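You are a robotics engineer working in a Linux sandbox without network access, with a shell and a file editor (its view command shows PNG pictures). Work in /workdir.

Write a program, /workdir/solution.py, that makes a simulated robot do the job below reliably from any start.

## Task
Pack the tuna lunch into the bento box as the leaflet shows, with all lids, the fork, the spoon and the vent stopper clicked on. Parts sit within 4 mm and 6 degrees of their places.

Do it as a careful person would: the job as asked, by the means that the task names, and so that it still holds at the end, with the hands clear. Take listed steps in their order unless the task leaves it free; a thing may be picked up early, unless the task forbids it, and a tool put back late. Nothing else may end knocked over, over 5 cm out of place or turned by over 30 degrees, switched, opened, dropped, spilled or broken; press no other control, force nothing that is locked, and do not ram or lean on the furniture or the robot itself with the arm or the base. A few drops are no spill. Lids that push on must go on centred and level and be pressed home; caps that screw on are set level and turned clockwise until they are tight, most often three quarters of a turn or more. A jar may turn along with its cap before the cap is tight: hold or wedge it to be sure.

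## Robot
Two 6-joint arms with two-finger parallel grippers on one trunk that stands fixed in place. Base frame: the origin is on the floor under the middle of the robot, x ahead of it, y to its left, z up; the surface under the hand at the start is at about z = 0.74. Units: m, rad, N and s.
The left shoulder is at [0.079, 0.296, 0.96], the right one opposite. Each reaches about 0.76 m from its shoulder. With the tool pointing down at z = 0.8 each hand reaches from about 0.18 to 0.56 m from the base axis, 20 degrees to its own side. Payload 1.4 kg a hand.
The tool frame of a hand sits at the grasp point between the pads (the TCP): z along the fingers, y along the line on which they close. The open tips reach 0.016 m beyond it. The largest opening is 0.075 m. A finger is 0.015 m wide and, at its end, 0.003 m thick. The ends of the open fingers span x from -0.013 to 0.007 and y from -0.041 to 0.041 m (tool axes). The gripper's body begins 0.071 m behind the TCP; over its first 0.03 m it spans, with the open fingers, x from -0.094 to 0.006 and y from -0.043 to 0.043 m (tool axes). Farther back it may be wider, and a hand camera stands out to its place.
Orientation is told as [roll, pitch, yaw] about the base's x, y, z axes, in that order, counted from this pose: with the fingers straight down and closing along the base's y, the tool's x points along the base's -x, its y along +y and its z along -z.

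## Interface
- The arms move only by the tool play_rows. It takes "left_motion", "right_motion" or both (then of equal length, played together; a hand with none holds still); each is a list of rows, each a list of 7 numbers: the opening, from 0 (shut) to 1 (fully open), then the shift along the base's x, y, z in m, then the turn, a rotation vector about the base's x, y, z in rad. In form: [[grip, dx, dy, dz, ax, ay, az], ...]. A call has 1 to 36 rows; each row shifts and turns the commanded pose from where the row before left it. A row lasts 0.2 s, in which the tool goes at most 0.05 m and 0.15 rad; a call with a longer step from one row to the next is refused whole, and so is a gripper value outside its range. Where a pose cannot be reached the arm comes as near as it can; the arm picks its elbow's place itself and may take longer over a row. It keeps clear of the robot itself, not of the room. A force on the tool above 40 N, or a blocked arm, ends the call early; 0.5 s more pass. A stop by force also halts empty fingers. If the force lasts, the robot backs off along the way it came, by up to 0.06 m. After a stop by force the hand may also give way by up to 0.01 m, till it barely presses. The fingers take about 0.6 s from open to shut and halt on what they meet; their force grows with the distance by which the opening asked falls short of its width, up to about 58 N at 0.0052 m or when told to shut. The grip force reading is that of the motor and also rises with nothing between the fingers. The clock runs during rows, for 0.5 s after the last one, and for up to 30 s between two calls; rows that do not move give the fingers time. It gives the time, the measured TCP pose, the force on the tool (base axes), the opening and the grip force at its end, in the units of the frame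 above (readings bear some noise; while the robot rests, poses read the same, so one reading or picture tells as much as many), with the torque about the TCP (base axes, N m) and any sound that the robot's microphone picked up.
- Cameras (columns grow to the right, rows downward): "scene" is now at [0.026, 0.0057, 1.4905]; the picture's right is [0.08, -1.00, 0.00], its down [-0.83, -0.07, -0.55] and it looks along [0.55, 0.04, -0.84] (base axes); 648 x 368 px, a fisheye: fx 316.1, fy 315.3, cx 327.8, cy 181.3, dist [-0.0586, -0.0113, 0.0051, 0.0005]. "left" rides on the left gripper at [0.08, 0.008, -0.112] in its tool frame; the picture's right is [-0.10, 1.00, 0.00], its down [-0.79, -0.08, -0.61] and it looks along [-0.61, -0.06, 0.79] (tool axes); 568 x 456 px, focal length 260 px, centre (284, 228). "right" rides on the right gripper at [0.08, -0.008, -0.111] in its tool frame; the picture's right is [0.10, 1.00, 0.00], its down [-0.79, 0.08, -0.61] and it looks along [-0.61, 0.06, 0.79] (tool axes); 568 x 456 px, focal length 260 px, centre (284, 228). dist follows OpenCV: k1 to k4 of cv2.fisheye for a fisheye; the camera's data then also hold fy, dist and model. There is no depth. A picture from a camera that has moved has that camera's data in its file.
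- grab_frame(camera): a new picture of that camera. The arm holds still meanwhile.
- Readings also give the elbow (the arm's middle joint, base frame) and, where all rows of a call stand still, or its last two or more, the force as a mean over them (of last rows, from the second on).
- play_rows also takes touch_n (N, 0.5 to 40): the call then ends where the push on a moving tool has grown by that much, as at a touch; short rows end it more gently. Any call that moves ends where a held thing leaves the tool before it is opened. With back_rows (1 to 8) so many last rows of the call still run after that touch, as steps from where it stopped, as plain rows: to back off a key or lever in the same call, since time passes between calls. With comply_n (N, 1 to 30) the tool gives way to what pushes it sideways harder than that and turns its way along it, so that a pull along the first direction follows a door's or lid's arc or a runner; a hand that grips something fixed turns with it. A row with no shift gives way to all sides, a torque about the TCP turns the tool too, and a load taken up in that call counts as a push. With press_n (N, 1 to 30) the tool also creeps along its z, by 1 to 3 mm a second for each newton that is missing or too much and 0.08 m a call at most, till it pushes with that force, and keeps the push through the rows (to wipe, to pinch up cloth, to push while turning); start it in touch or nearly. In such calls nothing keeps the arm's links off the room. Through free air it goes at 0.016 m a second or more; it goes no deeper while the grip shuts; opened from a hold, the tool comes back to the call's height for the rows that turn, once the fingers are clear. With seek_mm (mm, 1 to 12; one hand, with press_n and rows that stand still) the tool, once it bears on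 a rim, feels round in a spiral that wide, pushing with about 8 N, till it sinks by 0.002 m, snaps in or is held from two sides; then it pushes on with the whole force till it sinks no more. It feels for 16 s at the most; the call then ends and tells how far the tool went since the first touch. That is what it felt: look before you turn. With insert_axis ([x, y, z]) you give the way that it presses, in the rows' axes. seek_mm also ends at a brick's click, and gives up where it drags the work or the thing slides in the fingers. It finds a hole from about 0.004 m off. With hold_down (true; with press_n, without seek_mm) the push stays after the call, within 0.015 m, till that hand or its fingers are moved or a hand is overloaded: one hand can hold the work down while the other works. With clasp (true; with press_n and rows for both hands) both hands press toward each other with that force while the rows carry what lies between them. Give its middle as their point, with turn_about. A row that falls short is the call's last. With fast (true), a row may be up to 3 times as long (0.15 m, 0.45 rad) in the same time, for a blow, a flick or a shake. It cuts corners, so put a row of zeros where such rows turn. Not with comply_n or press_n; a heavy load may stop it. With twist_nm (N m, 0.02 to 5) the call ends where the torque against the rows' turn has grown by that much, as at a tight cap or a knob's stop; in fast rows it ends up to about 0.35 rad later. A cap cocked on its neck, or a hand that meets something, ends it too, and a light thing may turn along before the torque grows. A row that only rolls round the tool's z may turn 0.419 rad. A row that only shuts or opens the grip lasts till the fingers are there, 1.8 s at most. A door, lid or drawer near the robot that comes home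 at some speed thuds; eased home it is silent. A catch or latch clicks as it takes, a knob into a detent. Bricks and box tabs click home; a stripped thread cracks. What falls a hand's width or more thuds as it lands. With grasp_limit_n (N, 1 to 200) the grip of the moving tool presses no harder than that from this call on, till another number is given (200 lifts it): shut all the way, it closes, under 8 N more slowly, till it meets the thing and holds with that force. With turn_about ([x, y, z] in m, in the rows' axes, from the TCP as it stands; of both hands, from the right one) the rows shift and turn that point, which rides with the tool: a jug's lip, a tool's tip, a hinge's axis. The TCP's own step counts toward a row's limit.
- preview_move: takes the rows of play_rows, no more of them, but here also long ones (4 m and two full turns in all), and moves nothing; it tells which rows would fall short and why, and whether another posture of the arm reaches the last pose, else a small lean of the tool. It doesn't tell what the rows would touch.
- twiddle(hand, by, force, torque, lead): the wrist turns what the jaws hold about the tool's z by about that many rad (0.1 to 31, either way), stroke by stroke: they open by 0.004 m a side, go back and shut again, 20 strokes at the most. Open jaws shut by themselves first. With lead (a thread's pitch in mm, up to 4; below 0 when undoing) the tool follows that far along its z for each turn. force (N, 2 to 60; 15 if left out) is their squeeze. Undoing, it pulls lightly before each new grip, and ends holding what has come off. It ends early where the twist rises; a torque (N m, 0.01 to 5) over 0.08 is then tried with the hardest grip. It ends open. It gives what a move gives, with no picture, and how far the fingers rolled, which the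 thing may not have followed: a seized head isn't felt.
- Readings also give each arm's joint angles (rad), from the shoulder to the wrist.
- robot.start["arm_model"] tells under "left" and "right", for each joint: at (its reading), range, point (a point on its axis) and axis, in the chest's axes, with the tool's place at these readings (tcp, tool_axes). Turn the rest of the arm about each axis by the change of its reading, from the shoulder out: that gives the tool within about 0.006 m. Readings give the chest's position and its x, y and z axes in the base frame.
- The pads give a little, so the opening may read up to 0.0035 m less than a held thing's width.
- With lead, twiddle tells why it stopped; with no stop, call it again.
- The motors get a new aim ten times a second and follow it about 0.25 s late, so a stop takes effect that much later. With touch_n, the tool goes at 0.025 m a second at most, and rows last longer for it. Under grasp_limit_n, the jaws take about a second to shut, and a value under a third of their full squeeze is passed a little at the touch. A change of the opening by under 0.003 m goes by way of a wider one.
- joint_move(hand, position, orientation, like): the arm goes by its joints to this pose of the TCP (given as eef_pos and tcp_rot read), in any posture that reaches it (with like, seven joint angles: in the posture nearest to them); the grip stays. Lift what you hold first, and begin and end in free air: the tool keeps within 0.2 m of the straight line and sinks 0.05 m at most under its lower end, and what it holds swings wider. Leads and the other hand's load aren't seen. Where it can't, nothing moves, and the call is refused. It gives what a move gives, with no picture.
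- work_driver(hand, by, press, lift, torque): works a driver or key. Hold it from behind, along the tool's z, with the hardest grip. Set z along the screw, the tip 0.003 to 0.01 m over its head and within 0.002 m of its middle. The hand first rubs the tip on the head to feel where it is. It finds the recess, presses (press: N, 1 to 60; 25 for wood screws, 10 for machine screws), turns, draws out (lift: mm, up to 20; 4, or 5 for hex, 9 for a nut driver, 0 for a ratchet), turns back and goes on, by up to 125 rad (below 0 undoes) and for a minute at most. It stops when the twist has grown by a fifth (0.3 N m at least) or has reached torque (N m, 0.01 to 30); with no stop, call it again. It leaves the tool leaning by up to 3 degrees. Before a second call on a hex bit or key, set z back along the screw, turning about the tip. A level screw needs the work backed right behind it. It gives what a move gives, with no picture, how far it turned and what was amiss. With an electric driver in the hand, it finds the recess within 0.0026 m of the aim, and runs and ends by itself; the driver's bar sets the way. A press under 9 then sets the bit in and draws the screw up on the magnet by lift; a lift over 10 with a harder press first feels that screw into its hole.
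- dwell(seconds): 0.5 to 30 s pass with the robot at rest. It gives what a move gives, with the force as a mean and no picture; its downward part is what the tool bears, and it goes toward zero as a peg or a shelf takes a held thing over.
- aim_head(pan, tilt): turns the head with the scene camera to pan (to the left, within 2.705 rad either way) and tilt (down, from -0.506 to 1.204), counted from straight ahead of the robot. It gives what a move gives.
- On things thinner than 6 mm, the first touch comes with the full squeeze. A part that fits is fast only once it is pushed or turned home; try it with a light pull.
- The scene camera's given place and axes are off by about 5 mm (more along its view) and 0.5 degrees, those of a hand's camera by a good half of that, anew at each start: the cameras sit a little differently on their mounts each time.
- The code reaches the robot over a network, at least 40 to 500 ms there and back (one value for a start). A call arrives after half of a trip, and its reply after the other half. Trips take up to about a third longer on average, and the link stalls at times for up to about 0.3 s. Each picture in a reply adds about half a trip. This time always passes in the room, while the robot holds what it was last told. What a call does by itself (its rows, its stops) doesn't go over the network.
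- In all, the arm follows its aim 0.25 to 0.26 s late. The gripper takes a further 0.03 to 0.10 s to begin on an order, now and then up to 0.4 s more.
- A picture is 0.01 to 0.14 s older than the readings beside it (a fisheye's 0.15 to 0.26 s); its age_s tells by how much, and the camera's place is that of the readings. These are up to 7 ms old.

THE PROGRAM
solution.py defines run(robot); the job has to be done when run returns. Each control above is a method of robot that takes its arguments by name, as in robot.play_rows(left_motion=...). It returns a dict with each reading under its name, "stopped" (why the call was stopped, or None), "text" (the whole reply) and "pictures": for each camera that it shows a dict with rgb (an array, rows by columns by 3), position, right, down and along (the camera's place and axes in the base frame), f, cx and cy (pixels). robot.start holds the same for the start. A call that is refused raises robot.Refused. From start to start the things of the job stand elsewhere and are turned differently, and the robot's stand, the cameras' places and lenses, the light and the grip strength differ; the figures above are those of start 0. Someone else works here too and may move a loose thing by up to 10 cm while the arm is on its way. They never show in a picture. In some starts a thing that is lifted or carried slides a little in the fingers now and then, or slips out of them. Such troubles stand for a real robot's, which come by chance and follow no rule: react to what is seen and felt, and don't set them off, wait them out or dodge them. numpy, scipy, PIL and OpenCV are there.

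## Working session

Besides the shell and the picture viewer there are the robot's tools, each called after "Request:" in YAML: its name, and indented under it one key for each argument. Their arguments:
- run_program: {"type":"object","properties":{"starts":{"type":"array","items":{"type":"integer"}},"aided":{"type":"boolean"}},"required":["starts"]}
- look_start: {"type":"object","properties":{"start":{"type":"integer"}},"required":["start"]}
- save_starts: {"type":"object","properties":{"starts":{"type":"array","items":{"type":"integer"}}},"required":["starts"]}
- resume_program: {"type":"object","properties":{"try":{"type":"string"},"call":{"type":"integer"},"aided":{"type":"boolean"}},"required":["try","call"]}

Start 0 reads:
time_s: 0.0
left_eef_pos: [0.323, 0.2302, 0.9681]
left_tcp_rot: [0.004, -0.01, 0.0]
left_contact_force: [0.0, -0.4, 0.5]
left_torque: [0.02, 0.0, 0.0]
left_finger_gap: 0.0751
left_grip_force: 0.1
left_joint angles: [0.225, 0.154, 0.0, 1.705, 1.274, 1.576, 0.227]
left_elbow: [0.1185, 0.2863, 1.2221]
right_eef_pos: [0.3076, -0.3016, 0.9688]
right_tcp_rot: [-0.005, -0.006, 0.0]
right_contact_force: [0.3, 0.2, -0.2]
right_torque: [0.0, -0.01, 0.0]
right_finger_gap: 0.0752
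right_grip_force: 0.2
right_joint angles: [-0.003, 0.07, 0.0, 1.798, 1.269, 1.576, -0.003]
right_elbow: [0.0991, -0.2994, 1.2235]
chest position: [-0.0001, -0.0001, 0.9601]
chest axes: [[1.0, 0.0, 0.0], [0.0, 1.0, 0.0], [0.0, 0.0, 1.0]]
head pan, tilt: [0.08, 0.99]
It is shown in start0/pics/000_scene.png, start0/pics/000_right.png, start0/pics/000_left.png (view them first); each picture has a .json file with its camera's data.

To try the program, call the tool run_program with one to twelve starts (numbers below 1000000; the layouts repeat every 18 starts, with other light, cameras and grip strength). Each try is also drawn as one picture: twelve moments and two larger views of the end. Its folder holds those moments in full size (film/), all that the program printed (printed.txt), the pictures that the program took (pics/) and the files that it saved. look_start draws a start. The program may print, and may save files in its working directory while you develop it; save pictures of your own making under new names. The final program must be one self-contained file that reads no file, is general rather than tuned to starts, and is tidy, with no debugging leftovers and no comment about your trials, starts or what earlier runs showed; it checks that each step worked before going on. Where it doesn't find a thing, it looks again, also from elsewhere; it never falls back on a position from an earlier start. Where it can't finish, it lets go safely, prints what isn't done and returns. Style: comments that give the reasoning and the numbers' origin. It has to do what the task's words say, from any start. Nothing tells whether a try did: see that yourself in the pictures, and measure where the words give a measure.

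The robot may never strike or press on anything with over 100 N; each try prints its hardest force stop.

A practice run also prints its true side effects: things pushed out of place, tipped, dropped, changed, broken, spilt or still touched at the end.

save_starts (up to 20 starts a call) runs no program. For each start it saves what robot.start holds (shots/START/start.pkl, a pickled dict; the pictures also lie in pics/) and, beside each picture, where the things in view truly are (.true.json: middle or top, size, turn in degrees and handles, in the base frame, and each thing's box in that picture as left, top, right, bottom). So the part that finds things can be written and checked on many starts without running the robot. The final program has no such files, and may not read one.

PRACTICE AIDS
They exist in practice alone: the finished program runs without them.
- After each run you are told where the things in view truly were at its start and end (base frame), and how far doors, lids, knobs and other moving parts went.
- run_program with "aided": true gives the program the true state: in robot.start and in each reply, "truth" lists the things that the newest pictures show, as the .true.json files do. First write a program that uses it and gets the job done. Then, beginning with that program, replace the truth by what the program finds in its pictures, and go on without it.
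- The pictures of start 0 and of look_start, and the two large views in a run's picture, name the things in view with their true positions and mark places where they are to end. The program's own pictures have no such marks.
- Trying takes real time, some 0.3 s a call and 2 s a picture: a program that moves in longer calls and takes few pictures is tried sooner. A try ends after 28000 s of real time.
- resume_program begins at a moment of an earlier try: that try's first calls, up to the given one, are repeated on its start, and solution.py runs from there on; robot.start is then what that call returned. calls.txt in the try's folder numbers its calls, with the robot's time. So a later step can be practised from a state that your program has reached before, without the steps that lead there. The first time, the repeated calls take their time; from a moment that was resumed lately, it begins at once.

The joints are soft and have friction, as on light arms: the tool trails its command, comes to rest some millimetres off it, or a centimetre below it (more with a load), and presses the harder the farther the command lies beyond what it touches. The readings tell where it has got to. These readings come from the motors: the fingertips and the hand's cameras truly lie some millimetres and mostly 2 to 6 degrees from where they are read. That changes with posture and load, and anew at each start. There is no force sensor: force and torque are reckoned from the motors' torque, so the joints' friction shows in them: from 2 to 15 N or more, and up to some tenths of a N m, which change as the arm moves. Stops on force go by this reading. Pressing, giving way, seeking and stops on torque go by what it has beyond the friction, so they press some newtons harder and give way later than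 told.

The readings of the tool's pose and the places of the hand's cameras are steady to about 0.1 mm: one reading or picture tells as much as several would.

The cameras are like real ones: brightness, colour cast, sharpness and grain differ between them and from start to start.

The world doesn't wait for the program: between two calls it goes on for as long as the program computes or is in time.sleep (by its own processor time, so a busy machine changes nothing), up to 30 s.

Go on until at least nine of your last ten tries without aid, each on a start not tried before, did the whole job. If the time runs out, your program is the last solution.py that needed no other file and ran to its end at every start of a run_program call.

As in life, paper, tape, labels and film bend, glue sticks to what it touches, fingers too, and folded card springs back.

```bash
cd /workdir; ls -laR . | head -60; nproc; free -g; python3 -c "import numpy, scipy, cv2, PIL; print(numpy.__version__, scipy.__version__, cv2.__version__, PIL.__version__)"; pip list 2>/dev/null
```

```text
.:
total 16
drwxr-xr-x  4 agent agent 4096 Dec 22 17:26 .
drwxr-xr-x 22 root  root  4096 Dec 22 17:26 ..
drwxr-xr-x  2 agent agent 4096 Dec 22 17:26 pics
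drwxr-xr-x  3 agent agent 4096 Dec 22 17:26 start0

./pics:
total 8
drwxr-xr-x 2 agent agent 4096 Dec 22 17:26 .
drwxr-xr-x 4 agent agent 4096 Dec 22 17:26 ..

./start0:
total 12
drwxr-xr-x 3 agent agent 4096 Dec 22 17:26 .
drwxr-xr-x 4 agent agent 4096 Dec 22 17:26 ..
drwxr-xr-x 2 agent agent 4096 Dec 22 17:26 pics

./start0/pics:
total 1016
drwxr-xr-x 2 agent agent   4096 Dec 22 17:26 .
drwxr-xr-x 3 agent agent   4096 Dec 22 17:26 ..
-rw-r--r-- 1 agent agent    197 Jan  1  1970 000_left.json
-rw-r--r-- 1 agent agent 347582 Jan  1  1970 000_left.png
-rw-r--r-- 1 agent agent    198 Jan  1  1970 000_right.json
-rw-r--r-- 1 agent agent 331610 Jan  1  1970 000_right.png
-rw-r--r-- 1 agent agent    272 Jan  1  1970 000_scene.json
-rw-r--r-- 1 agent agent 338818 Jan  1  1970 000_scene.png
2
               total        used        free      shared  buff/cache   available
Mem:               3           0           3           0           0           3
Swap:              0           0           0
2.3.5 1.16.1 4.12.0 12.3.0
```

View /workdir/start0/pics/000_scene.png

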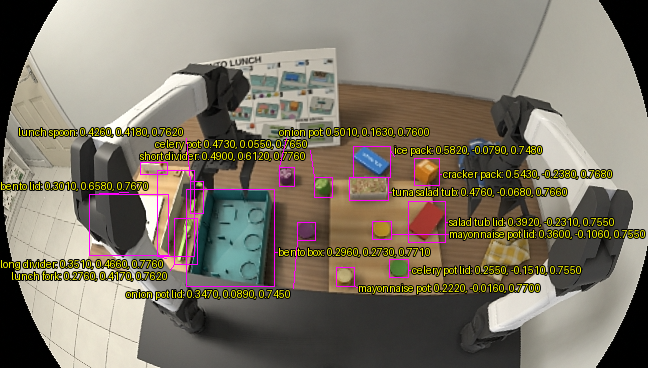

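View /workdir/start0/pics/000_right.png

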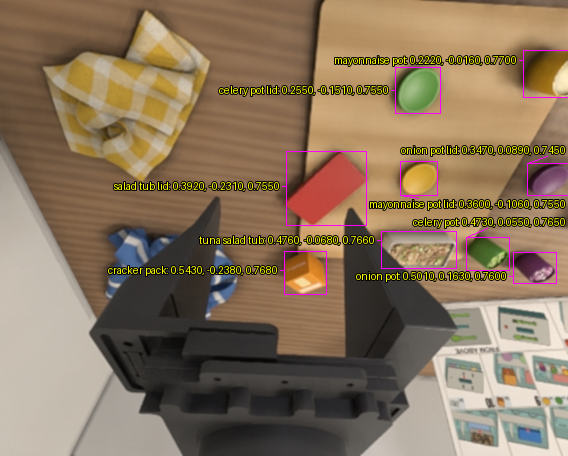

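View /workdir/start0/pics/000_left.png

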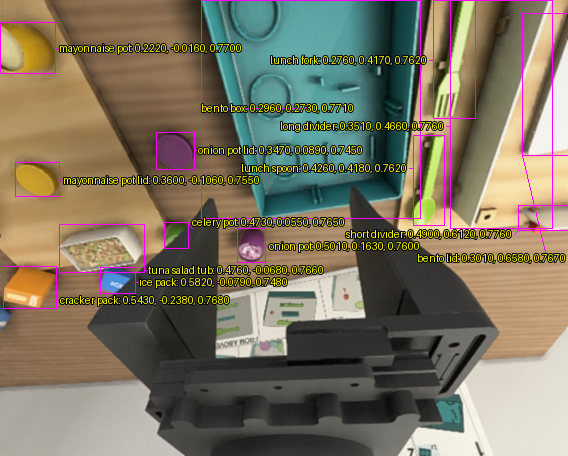

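Request:
save_starts:
  starts: [0,1,2,3,4,5,6,7,8,9,10,11,12,13,14,15,16,17]

```text
shots/0: start.pkl, pics/000_scene.true.json, pics/000_right.true.json, pics/000_left.true.json
shots/1: start.pkl, pics/000_scene.true.json, pics/000_right.true.json, pics/000_left.true.json
shots/2: start.pkl, pics/000_scene.true.json, pics/000_right.true.json, pics/000_left.true.json
shots/3: start.pkl, pics/000_scene.true.json, pics/000_right.true.json, pics/000_left.true.json
shots/4: start.pkl, pics/000_scene.true.json, pics/000_right.true.json, pics/000_left.true.json
shots/5: start.pkl, pics/000_scene.true.json, pics/000_right.true.json, pics/000_left.true.json
shots/6: start.pkl, pics/000_scene.true.json, pics/000_right.true.json, pics/000_left.true.json
shots/7: start.pkl, pics/000_scene.true.json, pics/000_right.true.json, pics/000_left.true.json
shots/8: start.pkl, pics/000_scene.true.json, pics/000_right.true.json, pics/000_left.true.json
shots/9: start.pkl, pics/000_scene.true.json, pics/000_right.true.json, pics/000_left.true.json
shots/10: start.pkl, pics/000_scene.true.json, pics/000_right.true.json, pics/000_left.true.json
shots/11: start.pkl, pics/000_scene.true.json, pics/000_right.true.json, pics/000_left.true.json
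shots/12: start.pkl, pics/000_scene.true.json, pics/000_right.true.json, pics/000_left.true.json
shots/13: start.pkl, pics/000_scene.true.json, pics/000_right.true.json, pics/000_left.true.json
shots/14: start.pkl, pics/000_scene.true.json, pics/000_right.true.json, pics/000_left.true.json
shots/15: start.pkl, pics/000_scene.true.json, pics/000_right.true.json, pics/000_left.true.json
shots/16: start.pkl, pics/000_scene.true.json, pics/000_right.true.json, pics/000_left.true.json
shots/17: start.pkl, pics/000_scene.true.json, pics/000_right.true.json, pics/000_left.true.json
```

```bash
cd /workdir; cat start0/pics/*.json; echo; ls -R shots | head -40; ls pics | head
```

```text
{"position": [0.2417, 0.2367, 1.0797], "right": [0.0952, 0.9954, 0.0034], "down": [0.7812, -0.0768, 0.6196], "along": [0.617, -0.0563, -0.785], "f": 260.3, "cx": 284.0, "cy": 228.0, "age_s": 0.042}{"position": [0.2259, -0.3084, 1.0813], "right": [-0.0983, 0.9952, -0.0053], "down": [0.7839, 0.0807, 0.6157], "along": [0.6132, 0.0563, -0.788], "f": 260.3, "cx": 284.0, "cy": 228.0, "age_s": 0.04}{"position": [0.026, 0.0057, 1.4905], "right": [0.0797, -0.9968, 0.0], "down": [-0.8333, -0.0667, -0.5487], "along": [0.547, 0.0438, -0.836], "f": 316.1, "cx": 327.8, "cy": 181.3, "fy": 315.3, "dist": [-0.0586, -0.0113, 0.0051, 0.0005], "model": "fisheye", "age_s": 0.178}
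shots:
0
1
10
11
12
13
14
15
16
17
2
3
4
5
6
7
8
9

shots/0:
pics
start.pkl

shots/0/pics:
000_left.json
000_left.png
000_left.true.json
000_right.json
000_right.png
000_right.true.json
000_scene.json
000_scene.png
000_scene.true.json

shots/1:
pics
start.pkl

shots/1/pics:
```

```bash
cd /workdir; cat shots/0/pics/000_scene.true.json; echo; python3 -c "
import pickle
s=pickle.load(open('shots/0/start.pkl','rb'))
for k,v in s.items():
    if k=='pictures':
        for c,p in v.items(): print(c,{a:(b if a!='rgb' else b.shape) for a,b in p.items()})
    else: print(k,repr(v))
"
```

```text
{"time_s": 0.0, "things": [{"name": "bento box", "centre": [0.296, 0.273, 0.771], "size": [0.256, 0.176, 0.062], "yaw": 3.0, "tilt": 0, "foot_top_z": [0.74, 0.802], "box": [186, 189, 274, 286]}, {"name": "long divider", "centre": [0.351, 0.466, 0.776], "size": [0.247, 0.009, 0.052], "yaw": 0.0, "tilt": 0, "foot_top_z": [0.75, 0.802], "box": [157, 170, 194, 256]}, {"name": "short divider", "centre": [0.49, 0.612, 0.776], "size": [0.094, 0.003, 0.052], "yaw": -90.0, "tilt": 3, "foot_top_z": [0.75, 0.802], "box": [140, 162, 167, 174]}, {"name": "ice pack", "centre": [0.582, -0.079, 0.748], "size": [0.1, 0.054, 0.016], "yaw": 52.0, "tilt": 0, "foot_top_z": [0.74, 0.756], "box": [353, 146, 390, 177]}, {"name": "tuna salad tub", "centre": [0.476, -0.068, 0.766], "size": [0.1, 0.054, 0.032], "yaw": 95.0, "tilt": 0, "foot_top_z": [0.75, 0.782], "box": [349, 177, 388, 200]}, {"name": "cracker pack", "centre": [0.543, -0.238, 0.768], "size": [0.05, 0.05, 0.044], "yaw": -46.0, "tilt": 12, "foot_top_z": [0.74, 0.797], "box": [414, 158, 439, 185]}, {"name": "mayonnaise pot", "centre": [0.222, -0.016, 0.77], "size": [0.04, 0.04, 0.04], "yaw": -158.0, "tilt": 0, "foot_top_z": [0.75, 0.79], "box": [336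, 267, 354, 286]}, {"name": "celery pot", "centre": [0.473, 0.055, 0.765], "size": [0.04, 0.04, 0.04], "yaw": 101.0, "tilt": 18, "foot_top_z": [0.739, 0.79], "box": [314, 177, 332, 197]}, {"name": "onion pot", "centre": [0.501, 0.163, 0.76], "size": [0.04, 0.04, 0.04], "yaw": 32.0, "tilt": 0, "foot_top_z": [0.74, 0.78], "box": [279, 167, 294, 186]}, {"name": "salad tub lid", "centre": [0.392, -0.231, 0.755], "size": [0.105, 0.059, 0.01], "yaw": 143.0, "tilt": 0, "foot_top_z": [0.75, 0.76], "box": [408, 201, 445, 242]}, {"name": "mayonnaise pot lid", "centre": [0.36, -0.106, 0.755], "size": [0.046, 0.046, 0.01], "yaw": -155.0, "tilt": 0, "foot_top_z": [0.75, 0.76], "box": [372, 221, 391, 239]}, {"name": "celery pot lid", "centre": [0.255, -0.151, 0.755], "size": [0.046, 0.046, 0.01], "yaw": -165.0, "tilt": 0, "foot_top_z": [0.75, 0.76], "box": [389, 259, 408, 277]}, {"name": "onion pot lid", "centre": [0.347, 0.089, 0.745], "size": [0.046, 0.046, 0.01], "yaw": -67.0, "tilt": 0, "foot_top_z": [0.74, 0.75], "box": [297, 222, 315, 240]}, {"name": "bento lid", "centre": [0.301, 0.658, 0.767], "size": [0.262, 0.182, 0.035], "yaw": -86.0, "tilt": 0, "foot_top_z": [0.75, 0.785], "box": [89, 194, 168, 255]}, {"name": "lunch fork", "centre": [0.276, 0.417, 0.762], "size": [0.129, 0.022, 0.008], "yaw": 0.0, "tilt": 0, "foot_top_z": [0.758, 0.766], "box": [174, 218, 197, 264]}, {"name": "lunch spoon", "centre": [0.426, 0.418, 0.762], "size": [0.129, 0.03, 0.008], "yaw": 0.0, "tilt": 0, "foot_top_z": [0.758, 0.766], "box": [190, 181, 203, 213]}]}
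stopped None
text 'time_s: 0.0\nleft_eef_pos: [0.323, 0.2302, 0.9681]\nleft_tcp_rot: [0.004, -0.01, 0.0]\nleft_contact_force: [0.0, -0.4, 0.5]\nleft_torque: [0.02, 0.0, 0.0]\nleft_finger_gap: 0.0751\nleft_grip_force: 0.1\nleft_joint angles: [0.225, 0.154, 0.0, 1.705, 1.274, 1.576, 0.227]\nleft_elbow: [0.1185, 0.2863, 1.2221]\nright_eef_pos: [0.3076, -0.3016, 0.9688]\nright_tcp_rot: [-0.005, -0.006, 0.0]\nright_contact_force: [0.3, 0.2, -0.2]\nright_torque: [0.0, -0.01, 0.0]\nright_finger_gap: 0.0752\nright_grip_force: 0.2\nright_joint angles: [-0.003, 0.07, 0.0, 1.798, 1.269, 1.576, -0.003]\nright_elbow: [0.0991, -0.2994, 1.2235]\nchest position: [-0.0001, -0.0001, 0.9601]\nchest axes: [[1.0, 0.0, 0.0], [0.0, 1.0, 0.0], [0.0, 0.0, 1.0]]\nhead pan, tilt: [0.08, 0.99]'
time_s 0.0
left_eef_pos [0.323, 0.2302, 0.9681]
left_tcp_rot [0.004, -0.01, 0.0]
left_contact_force [0.0, -0.4, 0.5]
left_torque [0.02, 0.0, 0.0]
left_finger_gap 0.0751
left_grip_force 0.1
left_joint angles [0.225, 0.154, 0.0, 1.705, 1.274, 1.576, 0.227]
left_elbow [0.1185, 0.2863, 1.2221]
right_eef_pos [0.3076, -0.3016, 0.9688]
right_tcp_rot [-0.005, -0.006, 0.0]
right_contact_force [0.3, 0.2, -0.2]
right_torque [0.0, -0.01, 0.0]
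right_finger_gap 0.0752
right_grip_force 0.2
right_joint angles [-0.003, 0.07, 0.0, 1.798, 1.269, 1.576, -0.003]
right_elbow [0.0991, -0.2994, 1.2235]
chest position [-0.0001, -0.0001, 0.9601]
chest axes [[1.0, 0.0, 0.0], [0.0, 1.0, 0.0], [0.0, 0.0, 1.0]]
head pan, tilt [0.08, 0.99]
scene {'position': array([0.026 , 0.0057, 1.4905]), 'right': array([ 0.0797, -0.9968,  0.    ]), 'down': array([-0.8333, -0.0667, -0.5487]), 'along': array([ 0.547 ,  0.0438, -0.836 ]), 'f': 316.1, 'cx': 327.8, 'cy': 181.3, 'fy': 315.3, 'dist': array([-0.0586, -0.0113,  0.0051,  0.0005]), 'model': 'fisheye', 'age_s': 0.178, 'rgb': (368, 648, 3)}
right {'position': array([ 0.2259, -0.3084,  1.0813]), 'right': array([-0.0983,  0.9952, -0.0053]), 'down': array([0.7839, 0.0807, 0.6157]), 'along': array([ 0.6132,  0.0563, -0.788 ]), 'f': 260.3, 'cx': 284.0, 'cy': 228.0, 'age_s': 0.04, 'rgb': (456, 568, 3)}
left {'position': array([0.2417, 0.2367, 1.0797]), 'right': array([0.0952, 0.9954, 0.0034]), 'down': array([ 0.7812, -0.0768,  0.6196]), 'along': array([ 0.617 , -0.0563, -0.785 ]), 'f': 260.3, 'cx': 284.0, 'cy': 228.0, 'age_s': 0.042, 'rgb': (456, 568, 3)}
arm_model {'left': {'at': [0.22567, 0.15411, 0.0, 1.70449, 1.27374, 1.57568, 0.22637], 'range': [[-2.58309, 3.01942], [-1.53589, 2.05949], [0.0, 0.0], [0.03491, 3.05433], [-1.53589, 1.53589], [0.03491, 3.10669], [-2.05949, 2.05949]], 'point': [[0.06, 0.3, -0.0409], [0.0795, 0.2955, 0.0], [0.0795, 0.2955, 0.0], [0.119, 0.2864, 0.2609], [0.3646, 0.2301, 0.2488], [0.4037, 0.2211, 0.1752], [0.3656, 0.23, 0.1395]], 'axis': [[0.0, 0.0, -1.0], [0.2237, 0.9747, 0.0], [0.0, 0.0, 0.0], [0.2237, 0.9747, 0.0], [0.2237, 0.9747, 0.0], [0.9746, -0.2237, 0.0092], [-0.0101, -0.0028, 0.9999]], 'slides': [False, False, False, False, False, False, False], 'tcp':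 [0.3229, 0.2304, 0.0081], 'tool_axes': [[-1.0, -0.0008, -0.0101], [-0.0008, 1.0, 0.0028], [0.0101, 0.0028, -0.9999]]}, 'right': {'at': [-0.00314, 0.06999, 0.0, 1.79717, 1.2692, 1.57533, -0.00279], 'range': [[-2.58309, 3.01942], [-1.53589, 2.05949], [0.0, 0.0], [0.03491, 3.05433], [-1.53589, 1.53589], [0.03491, 3.10669], [-2.05949, 2.05949]], 'point': [[0.06, -0.3, -0.0409], [0.08, -0.3, 0.0], [0.08, -0.3, 0.0], [0.0985, -0.3001, 0.2634], [0.3503, -0.3009, 0.2492], [0.3902, -0.301, 0.1754], [0.3509, -0.3011, 0.1399]], 'axis': [[0.0, 0.0, 1.0], [0.0032, 1.0, 0.0], [0.0, 0.0, 0.0], [0.0032, 1.0, 0.0], [0.0032, 1.0, 0.0], [-1.0, 0.0032, -0.0053], [0.0053, -0.0046, -1.0]], 'slides': [False, False, False, False, False, False, False], 'tcp': [0.3076, -0.3017, 0.0087], 'tool_axes': [[-1.0, 0.0003, -0.0053], [0.0003, 1.0, -0.0046], [0.0053, -0.0046, -1.0]]}}
```

```bash
cd /workdir; mkdir -p v; python3 -c "
from PIL import Image
for g in range(3):
    W=Image.new('RGB',(648*2,368*3))
    for i in range(6):
        W.paste(Image.open(f'shots/{g*6+i}/pics/000_scene.png'),((i%2)*648,(i//2)*368))
    W.save(f'v/scenes{g}.png')
"
```

```text
(no output)
```

View /workdir/v/scenes0.png

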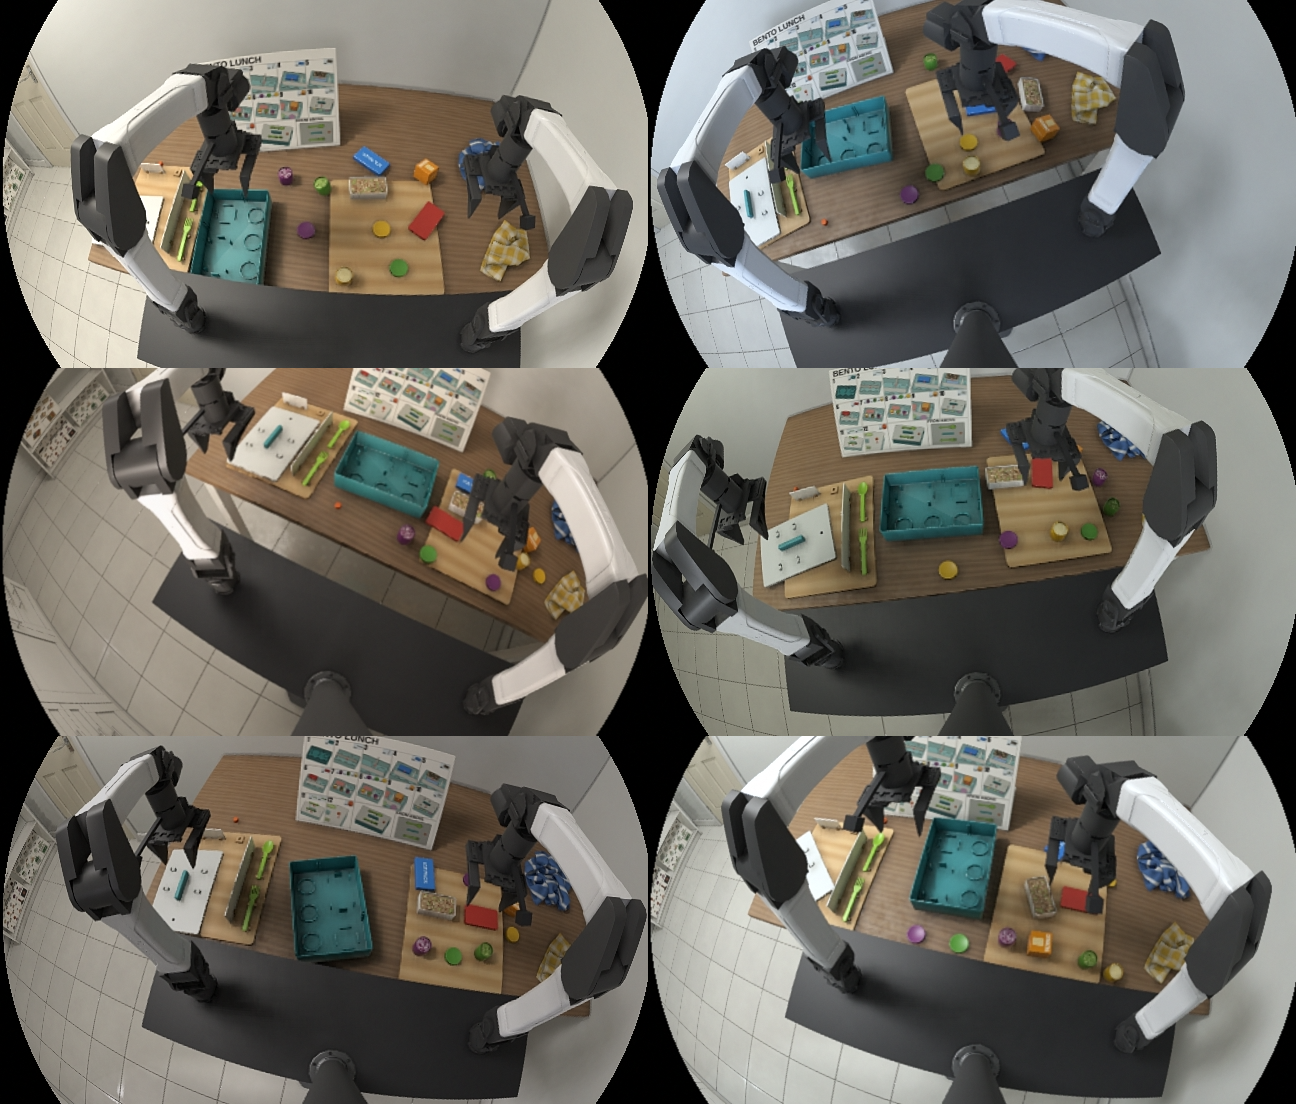

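View /workdir/v/scenes1.png

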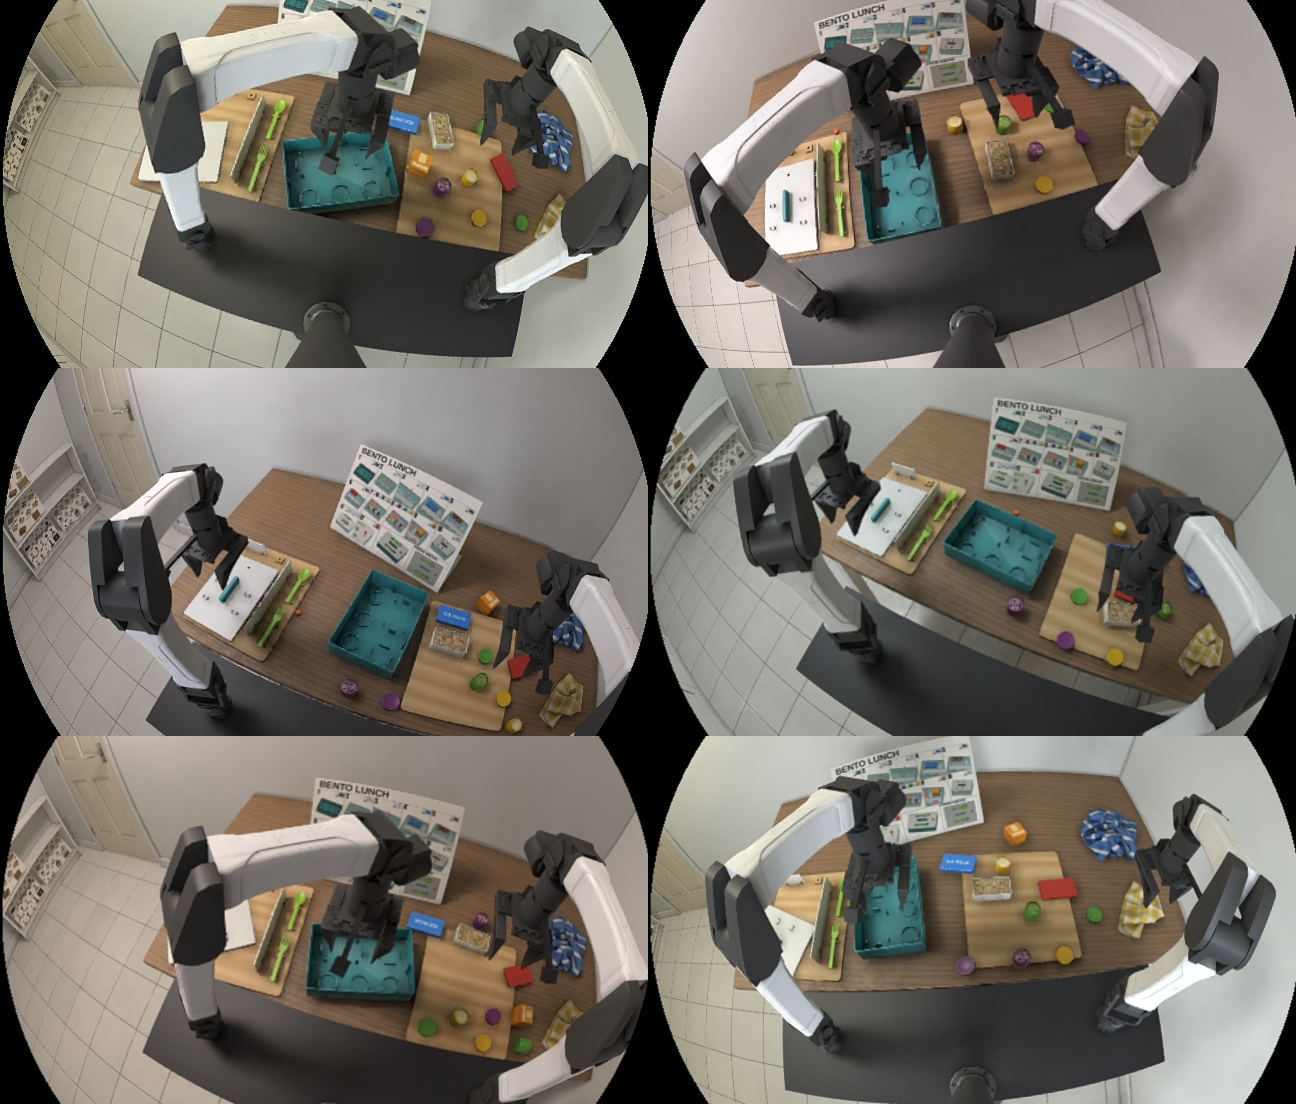

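View /workdir/v/scenes2.png

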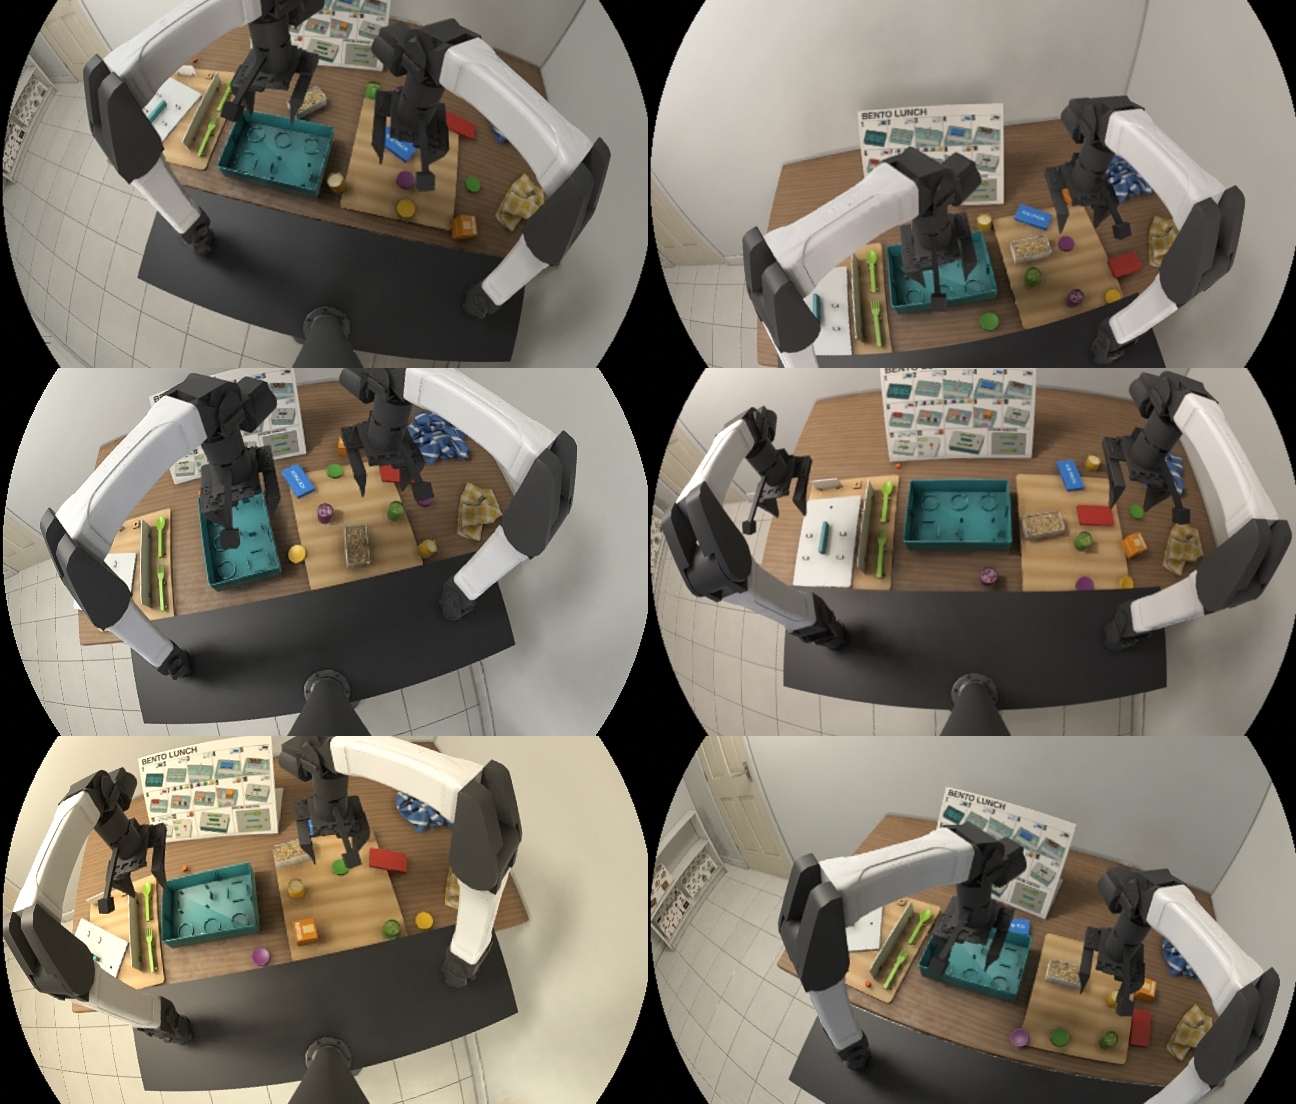

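```bash
cd /workdir; cat > truths.py <<'E'
import json,sys,collections
D=collections.defaultdict(dict)
for s in range(18):
    for c in ('scene','left','right'):
        for t in json.load(open(f'shots/{s}/pics/000_{c}.true.json'))['things']:
            D[t['name']][s]=t
for n,d in D.items():
    print(n, next(iter(d.values()))['size'], {k for t in d.values() for k in t}-{'name','centre','size','yaw','tilt','foot_top_z','box'})
    print('  '+' | '.join(f"{s}: {t['centre'][0]:.2f},{t['centre'][1]:.2f},{t['centre'][2]:.3f} y{t['yaw']:.0f}"+(f" T{t['tilt']}" if t['tilt'] else '') for s,t in sorted(d.items())))
E
python3 truths.py
```

```text
bento box [0.256, 0.176, 0.062] set()
  0: 0.30,0.27,0.771 y3 | 1: 0.51,0.18,0.771 y-98 | 2: 0.53,0.11,0.771 y-86 | 3: 0.43,0.05,0.771 y-94 | 4: 0.33,0.09,0.771 y-162 | 5: 0.41,0.15,0.771 y3 | 6: 0.30,0.05,0.771 y-69 | 7: 0.31,0.09,0.771 y-2 | 8: 0.44,0.06,0.771 y173 | 9: 0.47,0.17,0.771 y-95 | 10: 0.34,0.04,0.771 y-76 | 11: 0.41,0.19,0.771 y5 | 12: 0.33,0.22,0.771 y89 | 13: 0.38,0.01,0.771 y-90 | 14: 0.37,0.14,0.771 y-176 | 15: 0.38,0.04,0.771 y90 | 16: 0.37,0.23,0.771 y-92 | 17: 0.42,0.15,0.771 y-90
long divider [0.247, 0.009, 0.052] set()
  0: 0.35,0.47,0.776 y0 | 1: 0.47,0.43,0.776 y7 | 2: 0.53,0.34,0.776 y0 | 3: 0.40,0.29,0.776 y2 | 4: 0.37,0.34,0.776 y3 | 5: 0.34,0.45,0.776 y-1 | 6: 0.35,0.30,0.776 y-1 | 7: 0.37,0.30,0.776 y-3 | 8: 0.40,0.36,0.776 y-2 | 9: 0.47,0.42,0.776 y0 | 10: 0.36,0.30,0.776 y5 | 11: 0.39,0.39,0.776 y-3 | 12: 0.41,0.48,0.776 y0 | 13: 0.34,0.24,0.776 y0 | 14: 0.35,0.42,0.776 y0 | 15: 0.35,0.29,0.776 y2 | 16: 0.36,0.47,0.776 y4 | 17: 0.40,0.39,0.776 y-2
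short divider [0.094, 0.003, 0.052] set()
  0: 0.49,0.61,0.776 y-90 T3 | 1: 0.59,0.60,0.776 y-83 T3 | 2: 0.67,0.49,0.776 y-90 T3 | 3: 0.54,0.44,0.776 y-88 T3 | 4: 0.50,0.48,0.776 y-87 T3 | 5: 0.49,0.59,0.776 y-91 T3 | 6: 0.49,0.44,0.776 y-91 T3 | 7: 0.52,0.44,0.776 y-93 T3 | 8: 0.54,0.50,0.776 y-92 T3 | 9: 0.61,0.57,0.776 y-90 T3 | 10: 0.49,0.45,0.776 y-85 T3 | 11: 0.54,0.53,0.776 y-93 T3 | 12: 0.56,0.63,0.776 y-90 T3 | 13: 0.48,0.38,0.776 y-90 T3 | 14: 0.49,0.57,0.776 y-90 T3 | 15: 0.49,0.44,0.776 y-88 T3 | 16: 0.49,0.62,0.776 y-86 T3 | 17: 0.55,0.53,0.776 y-92 T3
ice pack [0.1, 0.054, 0.016] set()
  0: 0.58,-0.08,0.748 y52 | 1: 0.47,-0.21,0.758 y-100 | 2: 0.63,-0.14,0.758 y-90 | 3: 0.64,-0.22,0.748 y23 | 4: 0.49,-0.15,0.758 y-175 | 5: 0.55,-0.11,0.755 y-33 T7 | 6: 0.50,-0.08,0.754 y83 T7 | 7: 0.52,0.15,0.748 y-104 | 8: 0.53,-0.14,0.758 y-90 | 9: 0.61,-0.17,0.758 y-74 | 10: 0.51,-0.10,0.756 y83 T9 | 11: 0.54,-0.01,0.757 y-107 T10 | 12: 0.43,-0.08,0.758 y-117 | 13: 0.50,-0.28,0.758 y-127 | 14: 0.50,-0.04,0.758 y18 | 15: 0.52,-0.27,0.758 y-169 | 16: 0.57,-0.12,0.748 y-71 | 17: 0.57,0.09,0.748 y99
tuna salad tub [0.1, 0.054, 0.032] set()
  0: 0.48,-0.07,0.766 y95 | 1: 0.46,-0.35,0.761 y164 T12 | 2: 0.55,-0.14,0.766 y-90 | 3: 0.49,-0.15,0.766 y-91 | 4: 0.40,-0.19,0.766 y-90 | 5: 0.37,-0.07,0.766 y-157 | 6: 0.49,-0.20,0.766 y-166 | 7: 0.32,-0.17,0.766 y175 | 8: 0.45,-0.14,0.766 y-90 | 9: 0.41,-0.21,0.766 y-74 | 10: 0.50,-0.24,0.766 y84 | 11: 0.45,-0.09,0.766 y-90 | 12: 0.51,0.19,0.756 y137 | 13: 0.40,-0.24,0.766 y-90 | 14: 0.27,-0.15,0.766 y170 | 15: 0.35,-0.17,0.766 y102 | 16: 0.48,-0.02,0.766 y-84 | 17: 0.45,-0.09,0.766 y-90
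cracker pack [0.05, 0.05, 0.044] set()
  0: 0.54,-0.24,0.768 y-46 T12 | 1: 0.34,-0.33,0.767 y8 T15 | 2: 0.55,-0.37,0.769 y67 T16 | 3: 0.56,-0.36,0.772 y-54 | 4: 0.45,-0.43,0.767 y78 T13 | 5: 0.25,-0.09,0.772 y-176 | 6: 0.37,-0.14,0.772 y77 | 7: 0.58,-0.28,0.762 y75 | 8: 0.61,-0.24,0.762 y142 | 9: 0.65,-0.28,0.767 y-179 T13 | 10: 0.31,-0.43,0.767 y5 T14 | 11: 0.64,-0.18,0.762 y113 | 12: 0.24,-0.28,0.767 y-166 T14 | 13: 0.55,-0.43,0.768 y-169 T16 | 14: 0.59,-0.20,0.762 y163 | 15: 0.30,-0.43,0.768 y-161 T17 | 16: 0.25,-0.01,0.772 y0 | 17: 0.46,-0.34,0.762 y173
mayonnaise pot [0.04, 0.04, 0.04] set()
  0: 0.22,-0.02,0.770 y-158 | 1: 0.30,-0.11,0.770 y-24 | 2: 0.47,-0.35,0.770 y-45 | 3: 0.30,-0.26,0.770 y-55 | 5: 0.22,-0.29,0.760 y-156 | 6: 0.37,-0.28,0.770 y-167 | 7: 0.45,-0.09,0.760 y69 | 8: 0.25,-0.39,0.760 y89 | 9: 0.69,-0.14,0.760 y-167 | 10: 0.27,-0.23,0.770 y47 | 11: 0.52,-0.13,0.770 y-112 | 12: 0.29,0.05,0.765 y-84 T19 | 13: 0.51,-0.14,0.760 y114 | 14: 0.23,-0.32,0.765 y63 T18 | 15: 0.57,-0.35,0.760 y40 | 16: 0.36,-0.01,0.770 y-21 | 17: 0.41,-0.24,0.770 y-121
celery pot [0.04, 0.04, 0.04] set()
  0: 0.47,0.06,0.765 y101 T18 | 1: 0.68,-0.12,0.760 y129 | 2: 0.70,-0.18,0.760 y-18 | 3: 0.36,-0.44,0.760 y-58 | 4: 0.29,-0.33,0.770 y61 | 5: 0.23,-0.21,0.770 y-79 | 6: 0.54,-0.34,0.765 y-179 T19 | 7: 0.41,-0.21,0.770 y-124 | 8: 0.35,-0.25,0.770 y-81 | 9: 0.48,-0.34,0.760 y3 | 10: 0.23,-0.45,0.760 y176 T90 | 11: 0.37,-0.19,0.770 y47 | 12: 0.59,0.01,0.766 y-90 T22 | 13: 0.31,-0.22,0.770 y-46 | 14: 0.34,-0.27,0.770 y-10 | 15: 0.31,-0.27,0.770 y109 | 16: 0.21,-0.21,0.770 y-5 | 17: 0.29,-0.24,0.770 y118
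onion pot [0.04, 0.04, 0.04] set()
  0: 0.50,0.16,0.760 y32 | 1: 0.37,-0.23,0.770 y-142 | 2: 0.38,-0.01,0.760 y-166 | 3: 0.46,-0.43,0.760 y3 | 4: 0.27,-0.16,0.770 y47 | 5: 0.25,-0.01,0.770 y-130 | 6: 0.32,-0.21,0.770 y81 | 7: 0.32,-0.26,0.770 y-148 | 8: 0.24,0.07,0.760 y-72 | 9: 0.33,0.07,0.760 y-7 | 10: 0.58,-0.27,0.760 y-111 | 11: 0.24,-0.14,0.770 y78 | 12: 0.60,-0.07,0.760 y91 | 13: 0.23,-0.31,0.770 y72 | 14: 0.37,-0.09,0.770 y66 | 15: 0.22,-0.03,0.760 y-56 | 16: 0.50,-0.21,0.770 y13 | 17: 0.56,-0.28,0.770 y-129
salad tub lid [0.105, 0.059, 0.01] set()
  0: 0.39,-0.23,0.755 y143 | 1: 0.59,-0.30,0.755 y116 | 2: 0.47,-0.10,0.755 y83 | 3: 0.50,-0.26,0.755 y-13 | 4: 0.40,-0.33,0.755 y-90 | 5: 0.40,-0.18,0.755 y-90 | 6: 0.42,-0.41,0.754 y37 T10 | 7: 0.48,-0.29,0.755 y-170 | 8: 0.44,-0.39,0.751 y115 T6 | 9: 0.49,-0.23,0.755 y-90 | 10: 0.44,-0.41,0.754 y115 T8 | 11: 0.44,-0.28,0.755 y92 | 12: 0.55,-0.26,0.752 y-97 T8 | 13: 0.28,-0.50,0.750 y91 T6 | 14: 0.47,-0.33,0.752 y80 T8 | 15: 0.40,-0.33,0.755 y-90 | 16: 0.41,-0.27,0.753 y72 T8 | 17: 0.35,-0.34,0.745 y-178
mayonnaise pot lid [0.046, 0.046, 0.01] set()
  0: 0.36,-0.11,0.755 y-155 | 1: 0.37,-0.13,0.755 y179 | 2: 0.47,-0.44,0.745 y-68 | 3: 0.25,0.03,0.745 y53 | 4: 0.37,-0.44,0.745 y-11 | 5: 0.48,-0.26,0.753 y14 T22 | 6: 0.27,-0.33,0.755 y-52 | 7: 0.23,-0.26,0.755 y88 | 8: 0.33,-0.34,0.755 y70 | 9: 0.30,-0.23,0.755 y2 | 10: 0.22,-0.32,0.755 y-108 | 11: 0.24,-0.26,0.755 y57 | 12: 0.26,-0.12,0.755 y47 | 13: 0.20,-0.42,0.755 y-57 | 14: 0.29,-0.00,0.751 y7 T16 | 15: 0.20,-0.39,0.754 y14 T21 | 16: 0.22,-0.31,0.745 y-82 | 17: 0.53,-0.20,0.755 y-19
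celery pot lid [0.046, 0.046, 0.01] set()
  0: 0.26,-0.15,0.755 y-165 | 1: 0.32,-0.02,0.755 y70 | 2: 0.36,-0.08,0.755 y132 | 3: 0.30,-0.35,0.755 y-2 | 4: 0.27,-0.25,0.755 y-136 | 5: 0.22,0.10,0.745 y165 | 6: 0.28,-0.48,0.745 y-67 | 7: 0.45,-0.37,0.755 y-70 | 8: 0.44,-0.26,0.755 y63 | 9: 0.42,-0.08,0.755 y34 | 10: 0.23,-0.16,0.755 y114 | 11: 0.35,-0.37,0.745 y160 | 12: 0.38,-0.31,0.745 y-179 | 13: 0.23,-0.09,0.745 y-170 | 14: 0.51,-0.15,0.755 y92 | 15: 0.42,-0.47,0.745 y154 | 16: 0.41,-0.13,0.755 y67 | 17: 0.27,-0.11,0.755 y25
onion pot lid [0.046, 0.046, 0.01] set()
  0: 0.35,0.09,0.745 y-67 | 1: 0.29,0.05,0.745 y72 | 2: 0.37,-0.28,0.755 y53 | 3: 0.31,-0.13,0.755 y-156 | 4: 0.51,-0.30,0.755 y116 | 5: 0.22,0.21,0.745 y-22 | 6: 0.21,-0.18,0.755 y-161 | 7: 0.33,-0.42,0.752 y-174 T17 | 8: 0.25,-0.04,0.745 y-118 | 9: 0.29,-0.08,0.755 y-135 | 10: 0.30,-0.34,0.755 y-63 | 11: 0.24,-0.01,0.751 y-89 T15 | 12: 0.34,-0.11,0.755 y23 | 13: 0.39,-0.35,0.755 y-166 | 14: 0.38,-0.38,0.745 y53 | 15: 0.20,-0.27,0.755 y141 | 16: 0.22,0.11,0.745 y-67 | 17: 0.25,-0.02,0.752 y-113 T19
bento lid [0.262, 0.182, 0.035] set()
  0: 0.30,0.66,0.767 y-86 | 1: 0.42,0.55,0.767 y7 | 2: 0.50,0.46,0.767 y0 | 3: 0.38,0.47,0.767 y-77 | 4: 0.32,0.51,0.767 y-175 | 5: 0.31,0.63,0.767 y-132 | 6: 0.28,0.49,0.767 y101 | 7: 0.34,0.42,0.767 y-3 | 8: 0.37,0.48,0.767 y-2 | 9: 0.44,0.54,0.767 y0 | 10: 0.32,0.48,0.767 y124 | 11: 0.35,0.57,0.767 y66 | 12: 0.38,0.65,0.767 y162 | 13: 0.31,0.35,0.767 y0 | 14: 0.33,0.61,0.767 y79 | 15: 0.32,0.41,0.767 y2 | 16: 0.31,0.66,0.767 y-119 | 17: 0.40,0.58,0.767 y-66
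lunch fork [0.129, 0.022, 0.008] set()
  0: 0.28,0.42,0.762 y0 | 1: 0.40,0.38,0.762 y7 | 2: 0.46,0.29,0.762 y0 | 3: 0.33,0.24,0.762 y2 | 4: 0.30,0.28,0.762 y3 | 5: 0.27,0.40,0.762 y-1 | 6: 0.27,0.25,0.762 y-1 | 7: 0.29,0.26,0.762 y-3 | 8: 0.32,0.32,0.762 y-2 | 9: 0.39,0.38,0.762 y0 | 10: 0.29,0.24,0.762 y5 | 11: 0.32,0.34,0.762 y-3 | 12: 0.34,0.43,0.762 y0 | 13: 0.27,0.19,0.762 y0 | 14: 0.27,0.38,0.762 y0 | 15: 0.28,0.23,0.762 y2 | 16: 0.29,0.41,0.762 y4 | 17: 0.33,0.34,0.762 y-2
lunch spoon [0.129, 0.03, 0.008] set()
  0: 0.43,0.42,0.762 y0 | 1: 0.55,0.40,0.762 y7 | 2: 0.61,0.29,0.762 y0 | 3: 0.48,0.25,0.762 y2 | 4: 0.45,0.29,0.762 y3 | 5: 0.42,0.40,0.762 y-1 | 6: 0.42,0.25,0.762 y-1 | 7: 0.44,0.25,0.762 y-3 | 8: 0.47,0.31,0.762 y-2 | 9: 0.54,0.38,0.762 y0 | 10: 0.44,0.25,0.762 y5 | 11: 0.47,0.34,0.762 y-3 | 12: 0.49,0.43,0.762 y0 | 13: 0.41,0.19,0.762 y0 | 14: 0.42,0.37,0.762 y0 | 15: 0.43,0.24,0.762 y2 | 16: 0.44,0.43,0.762 y4 | 17: 0.47,0.34,0.762 y-2
vent stopper [0.016, 0.016, 0.017] set()
  4: 0.58,0.43,0.748 y-173
```

Request:
look_start:
  start: 3

```text
time_s: 0.0
left_eef_pos: [0.2869, 0.4297, 1.0103]
left_tcp_rot: [0.023, 0.0, 0.003]
left_contact_force: [0.0, 0.1, -0.3]
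left_torque: [0.0, 0.0, 0.0]
left_finger_gap: 0.075
left_grip_force: 0.0
left_joint angles: [-0.436, 0.103, 0.0, 1.597, 1.431, 1.592, -0.433]
left_elbow: [0.1007, 0.3189, 1.2247]
right_eef_pos: [0.3447, -0.1924, 0.9666]
right_tcp_rot: [0.004, 0.002, -0.002]
right_contact_force: [0.5, -0.5, -0.3]
right_torque: [-0.02, -0.02, -0.01]
right_finger_gap: 0.0749
right_grip_force: 0.0
right_joint angles: [0.314, 0.283, 0.0, 1.555, 1.304, 1.567, 0.314]
right_elbow: [0.1507, -0.2715, 1.2117]
chest position: [-0.0001, -0.0, 0.9598]
chest axes: [[1.0, 0.0, 0.0], [0.0, 1.0, 0.0], [0.0, 0.0, 1.0]]
head pan, tilt: [-0.134, 1.201]
pictures: runs/002_start3/pics/000_scene.png, runs/002_start3/pics/000_right.png, runs/002_start3/pics/000_left.png
```

View /workdir/runs/002_start3/pics/000_scene.png

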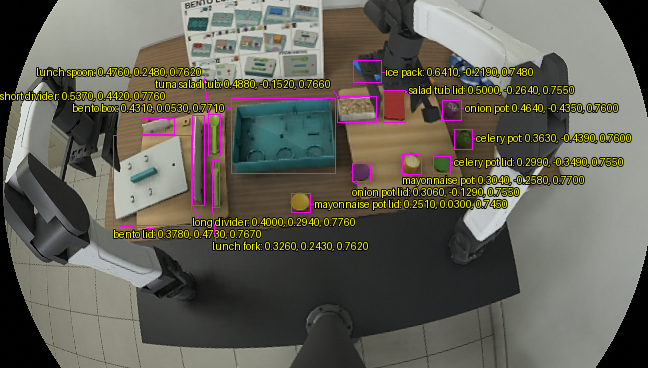

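```bash
cd /workdir; python3 -c "
from PIL import Image
im=Image.open('shots/9/pics/000_scene.png').crop((320,20,490,150)); im.resize((1360,1040),Image.BICUBIC).save('v/a.png')
"
```

```text
(no output)
```

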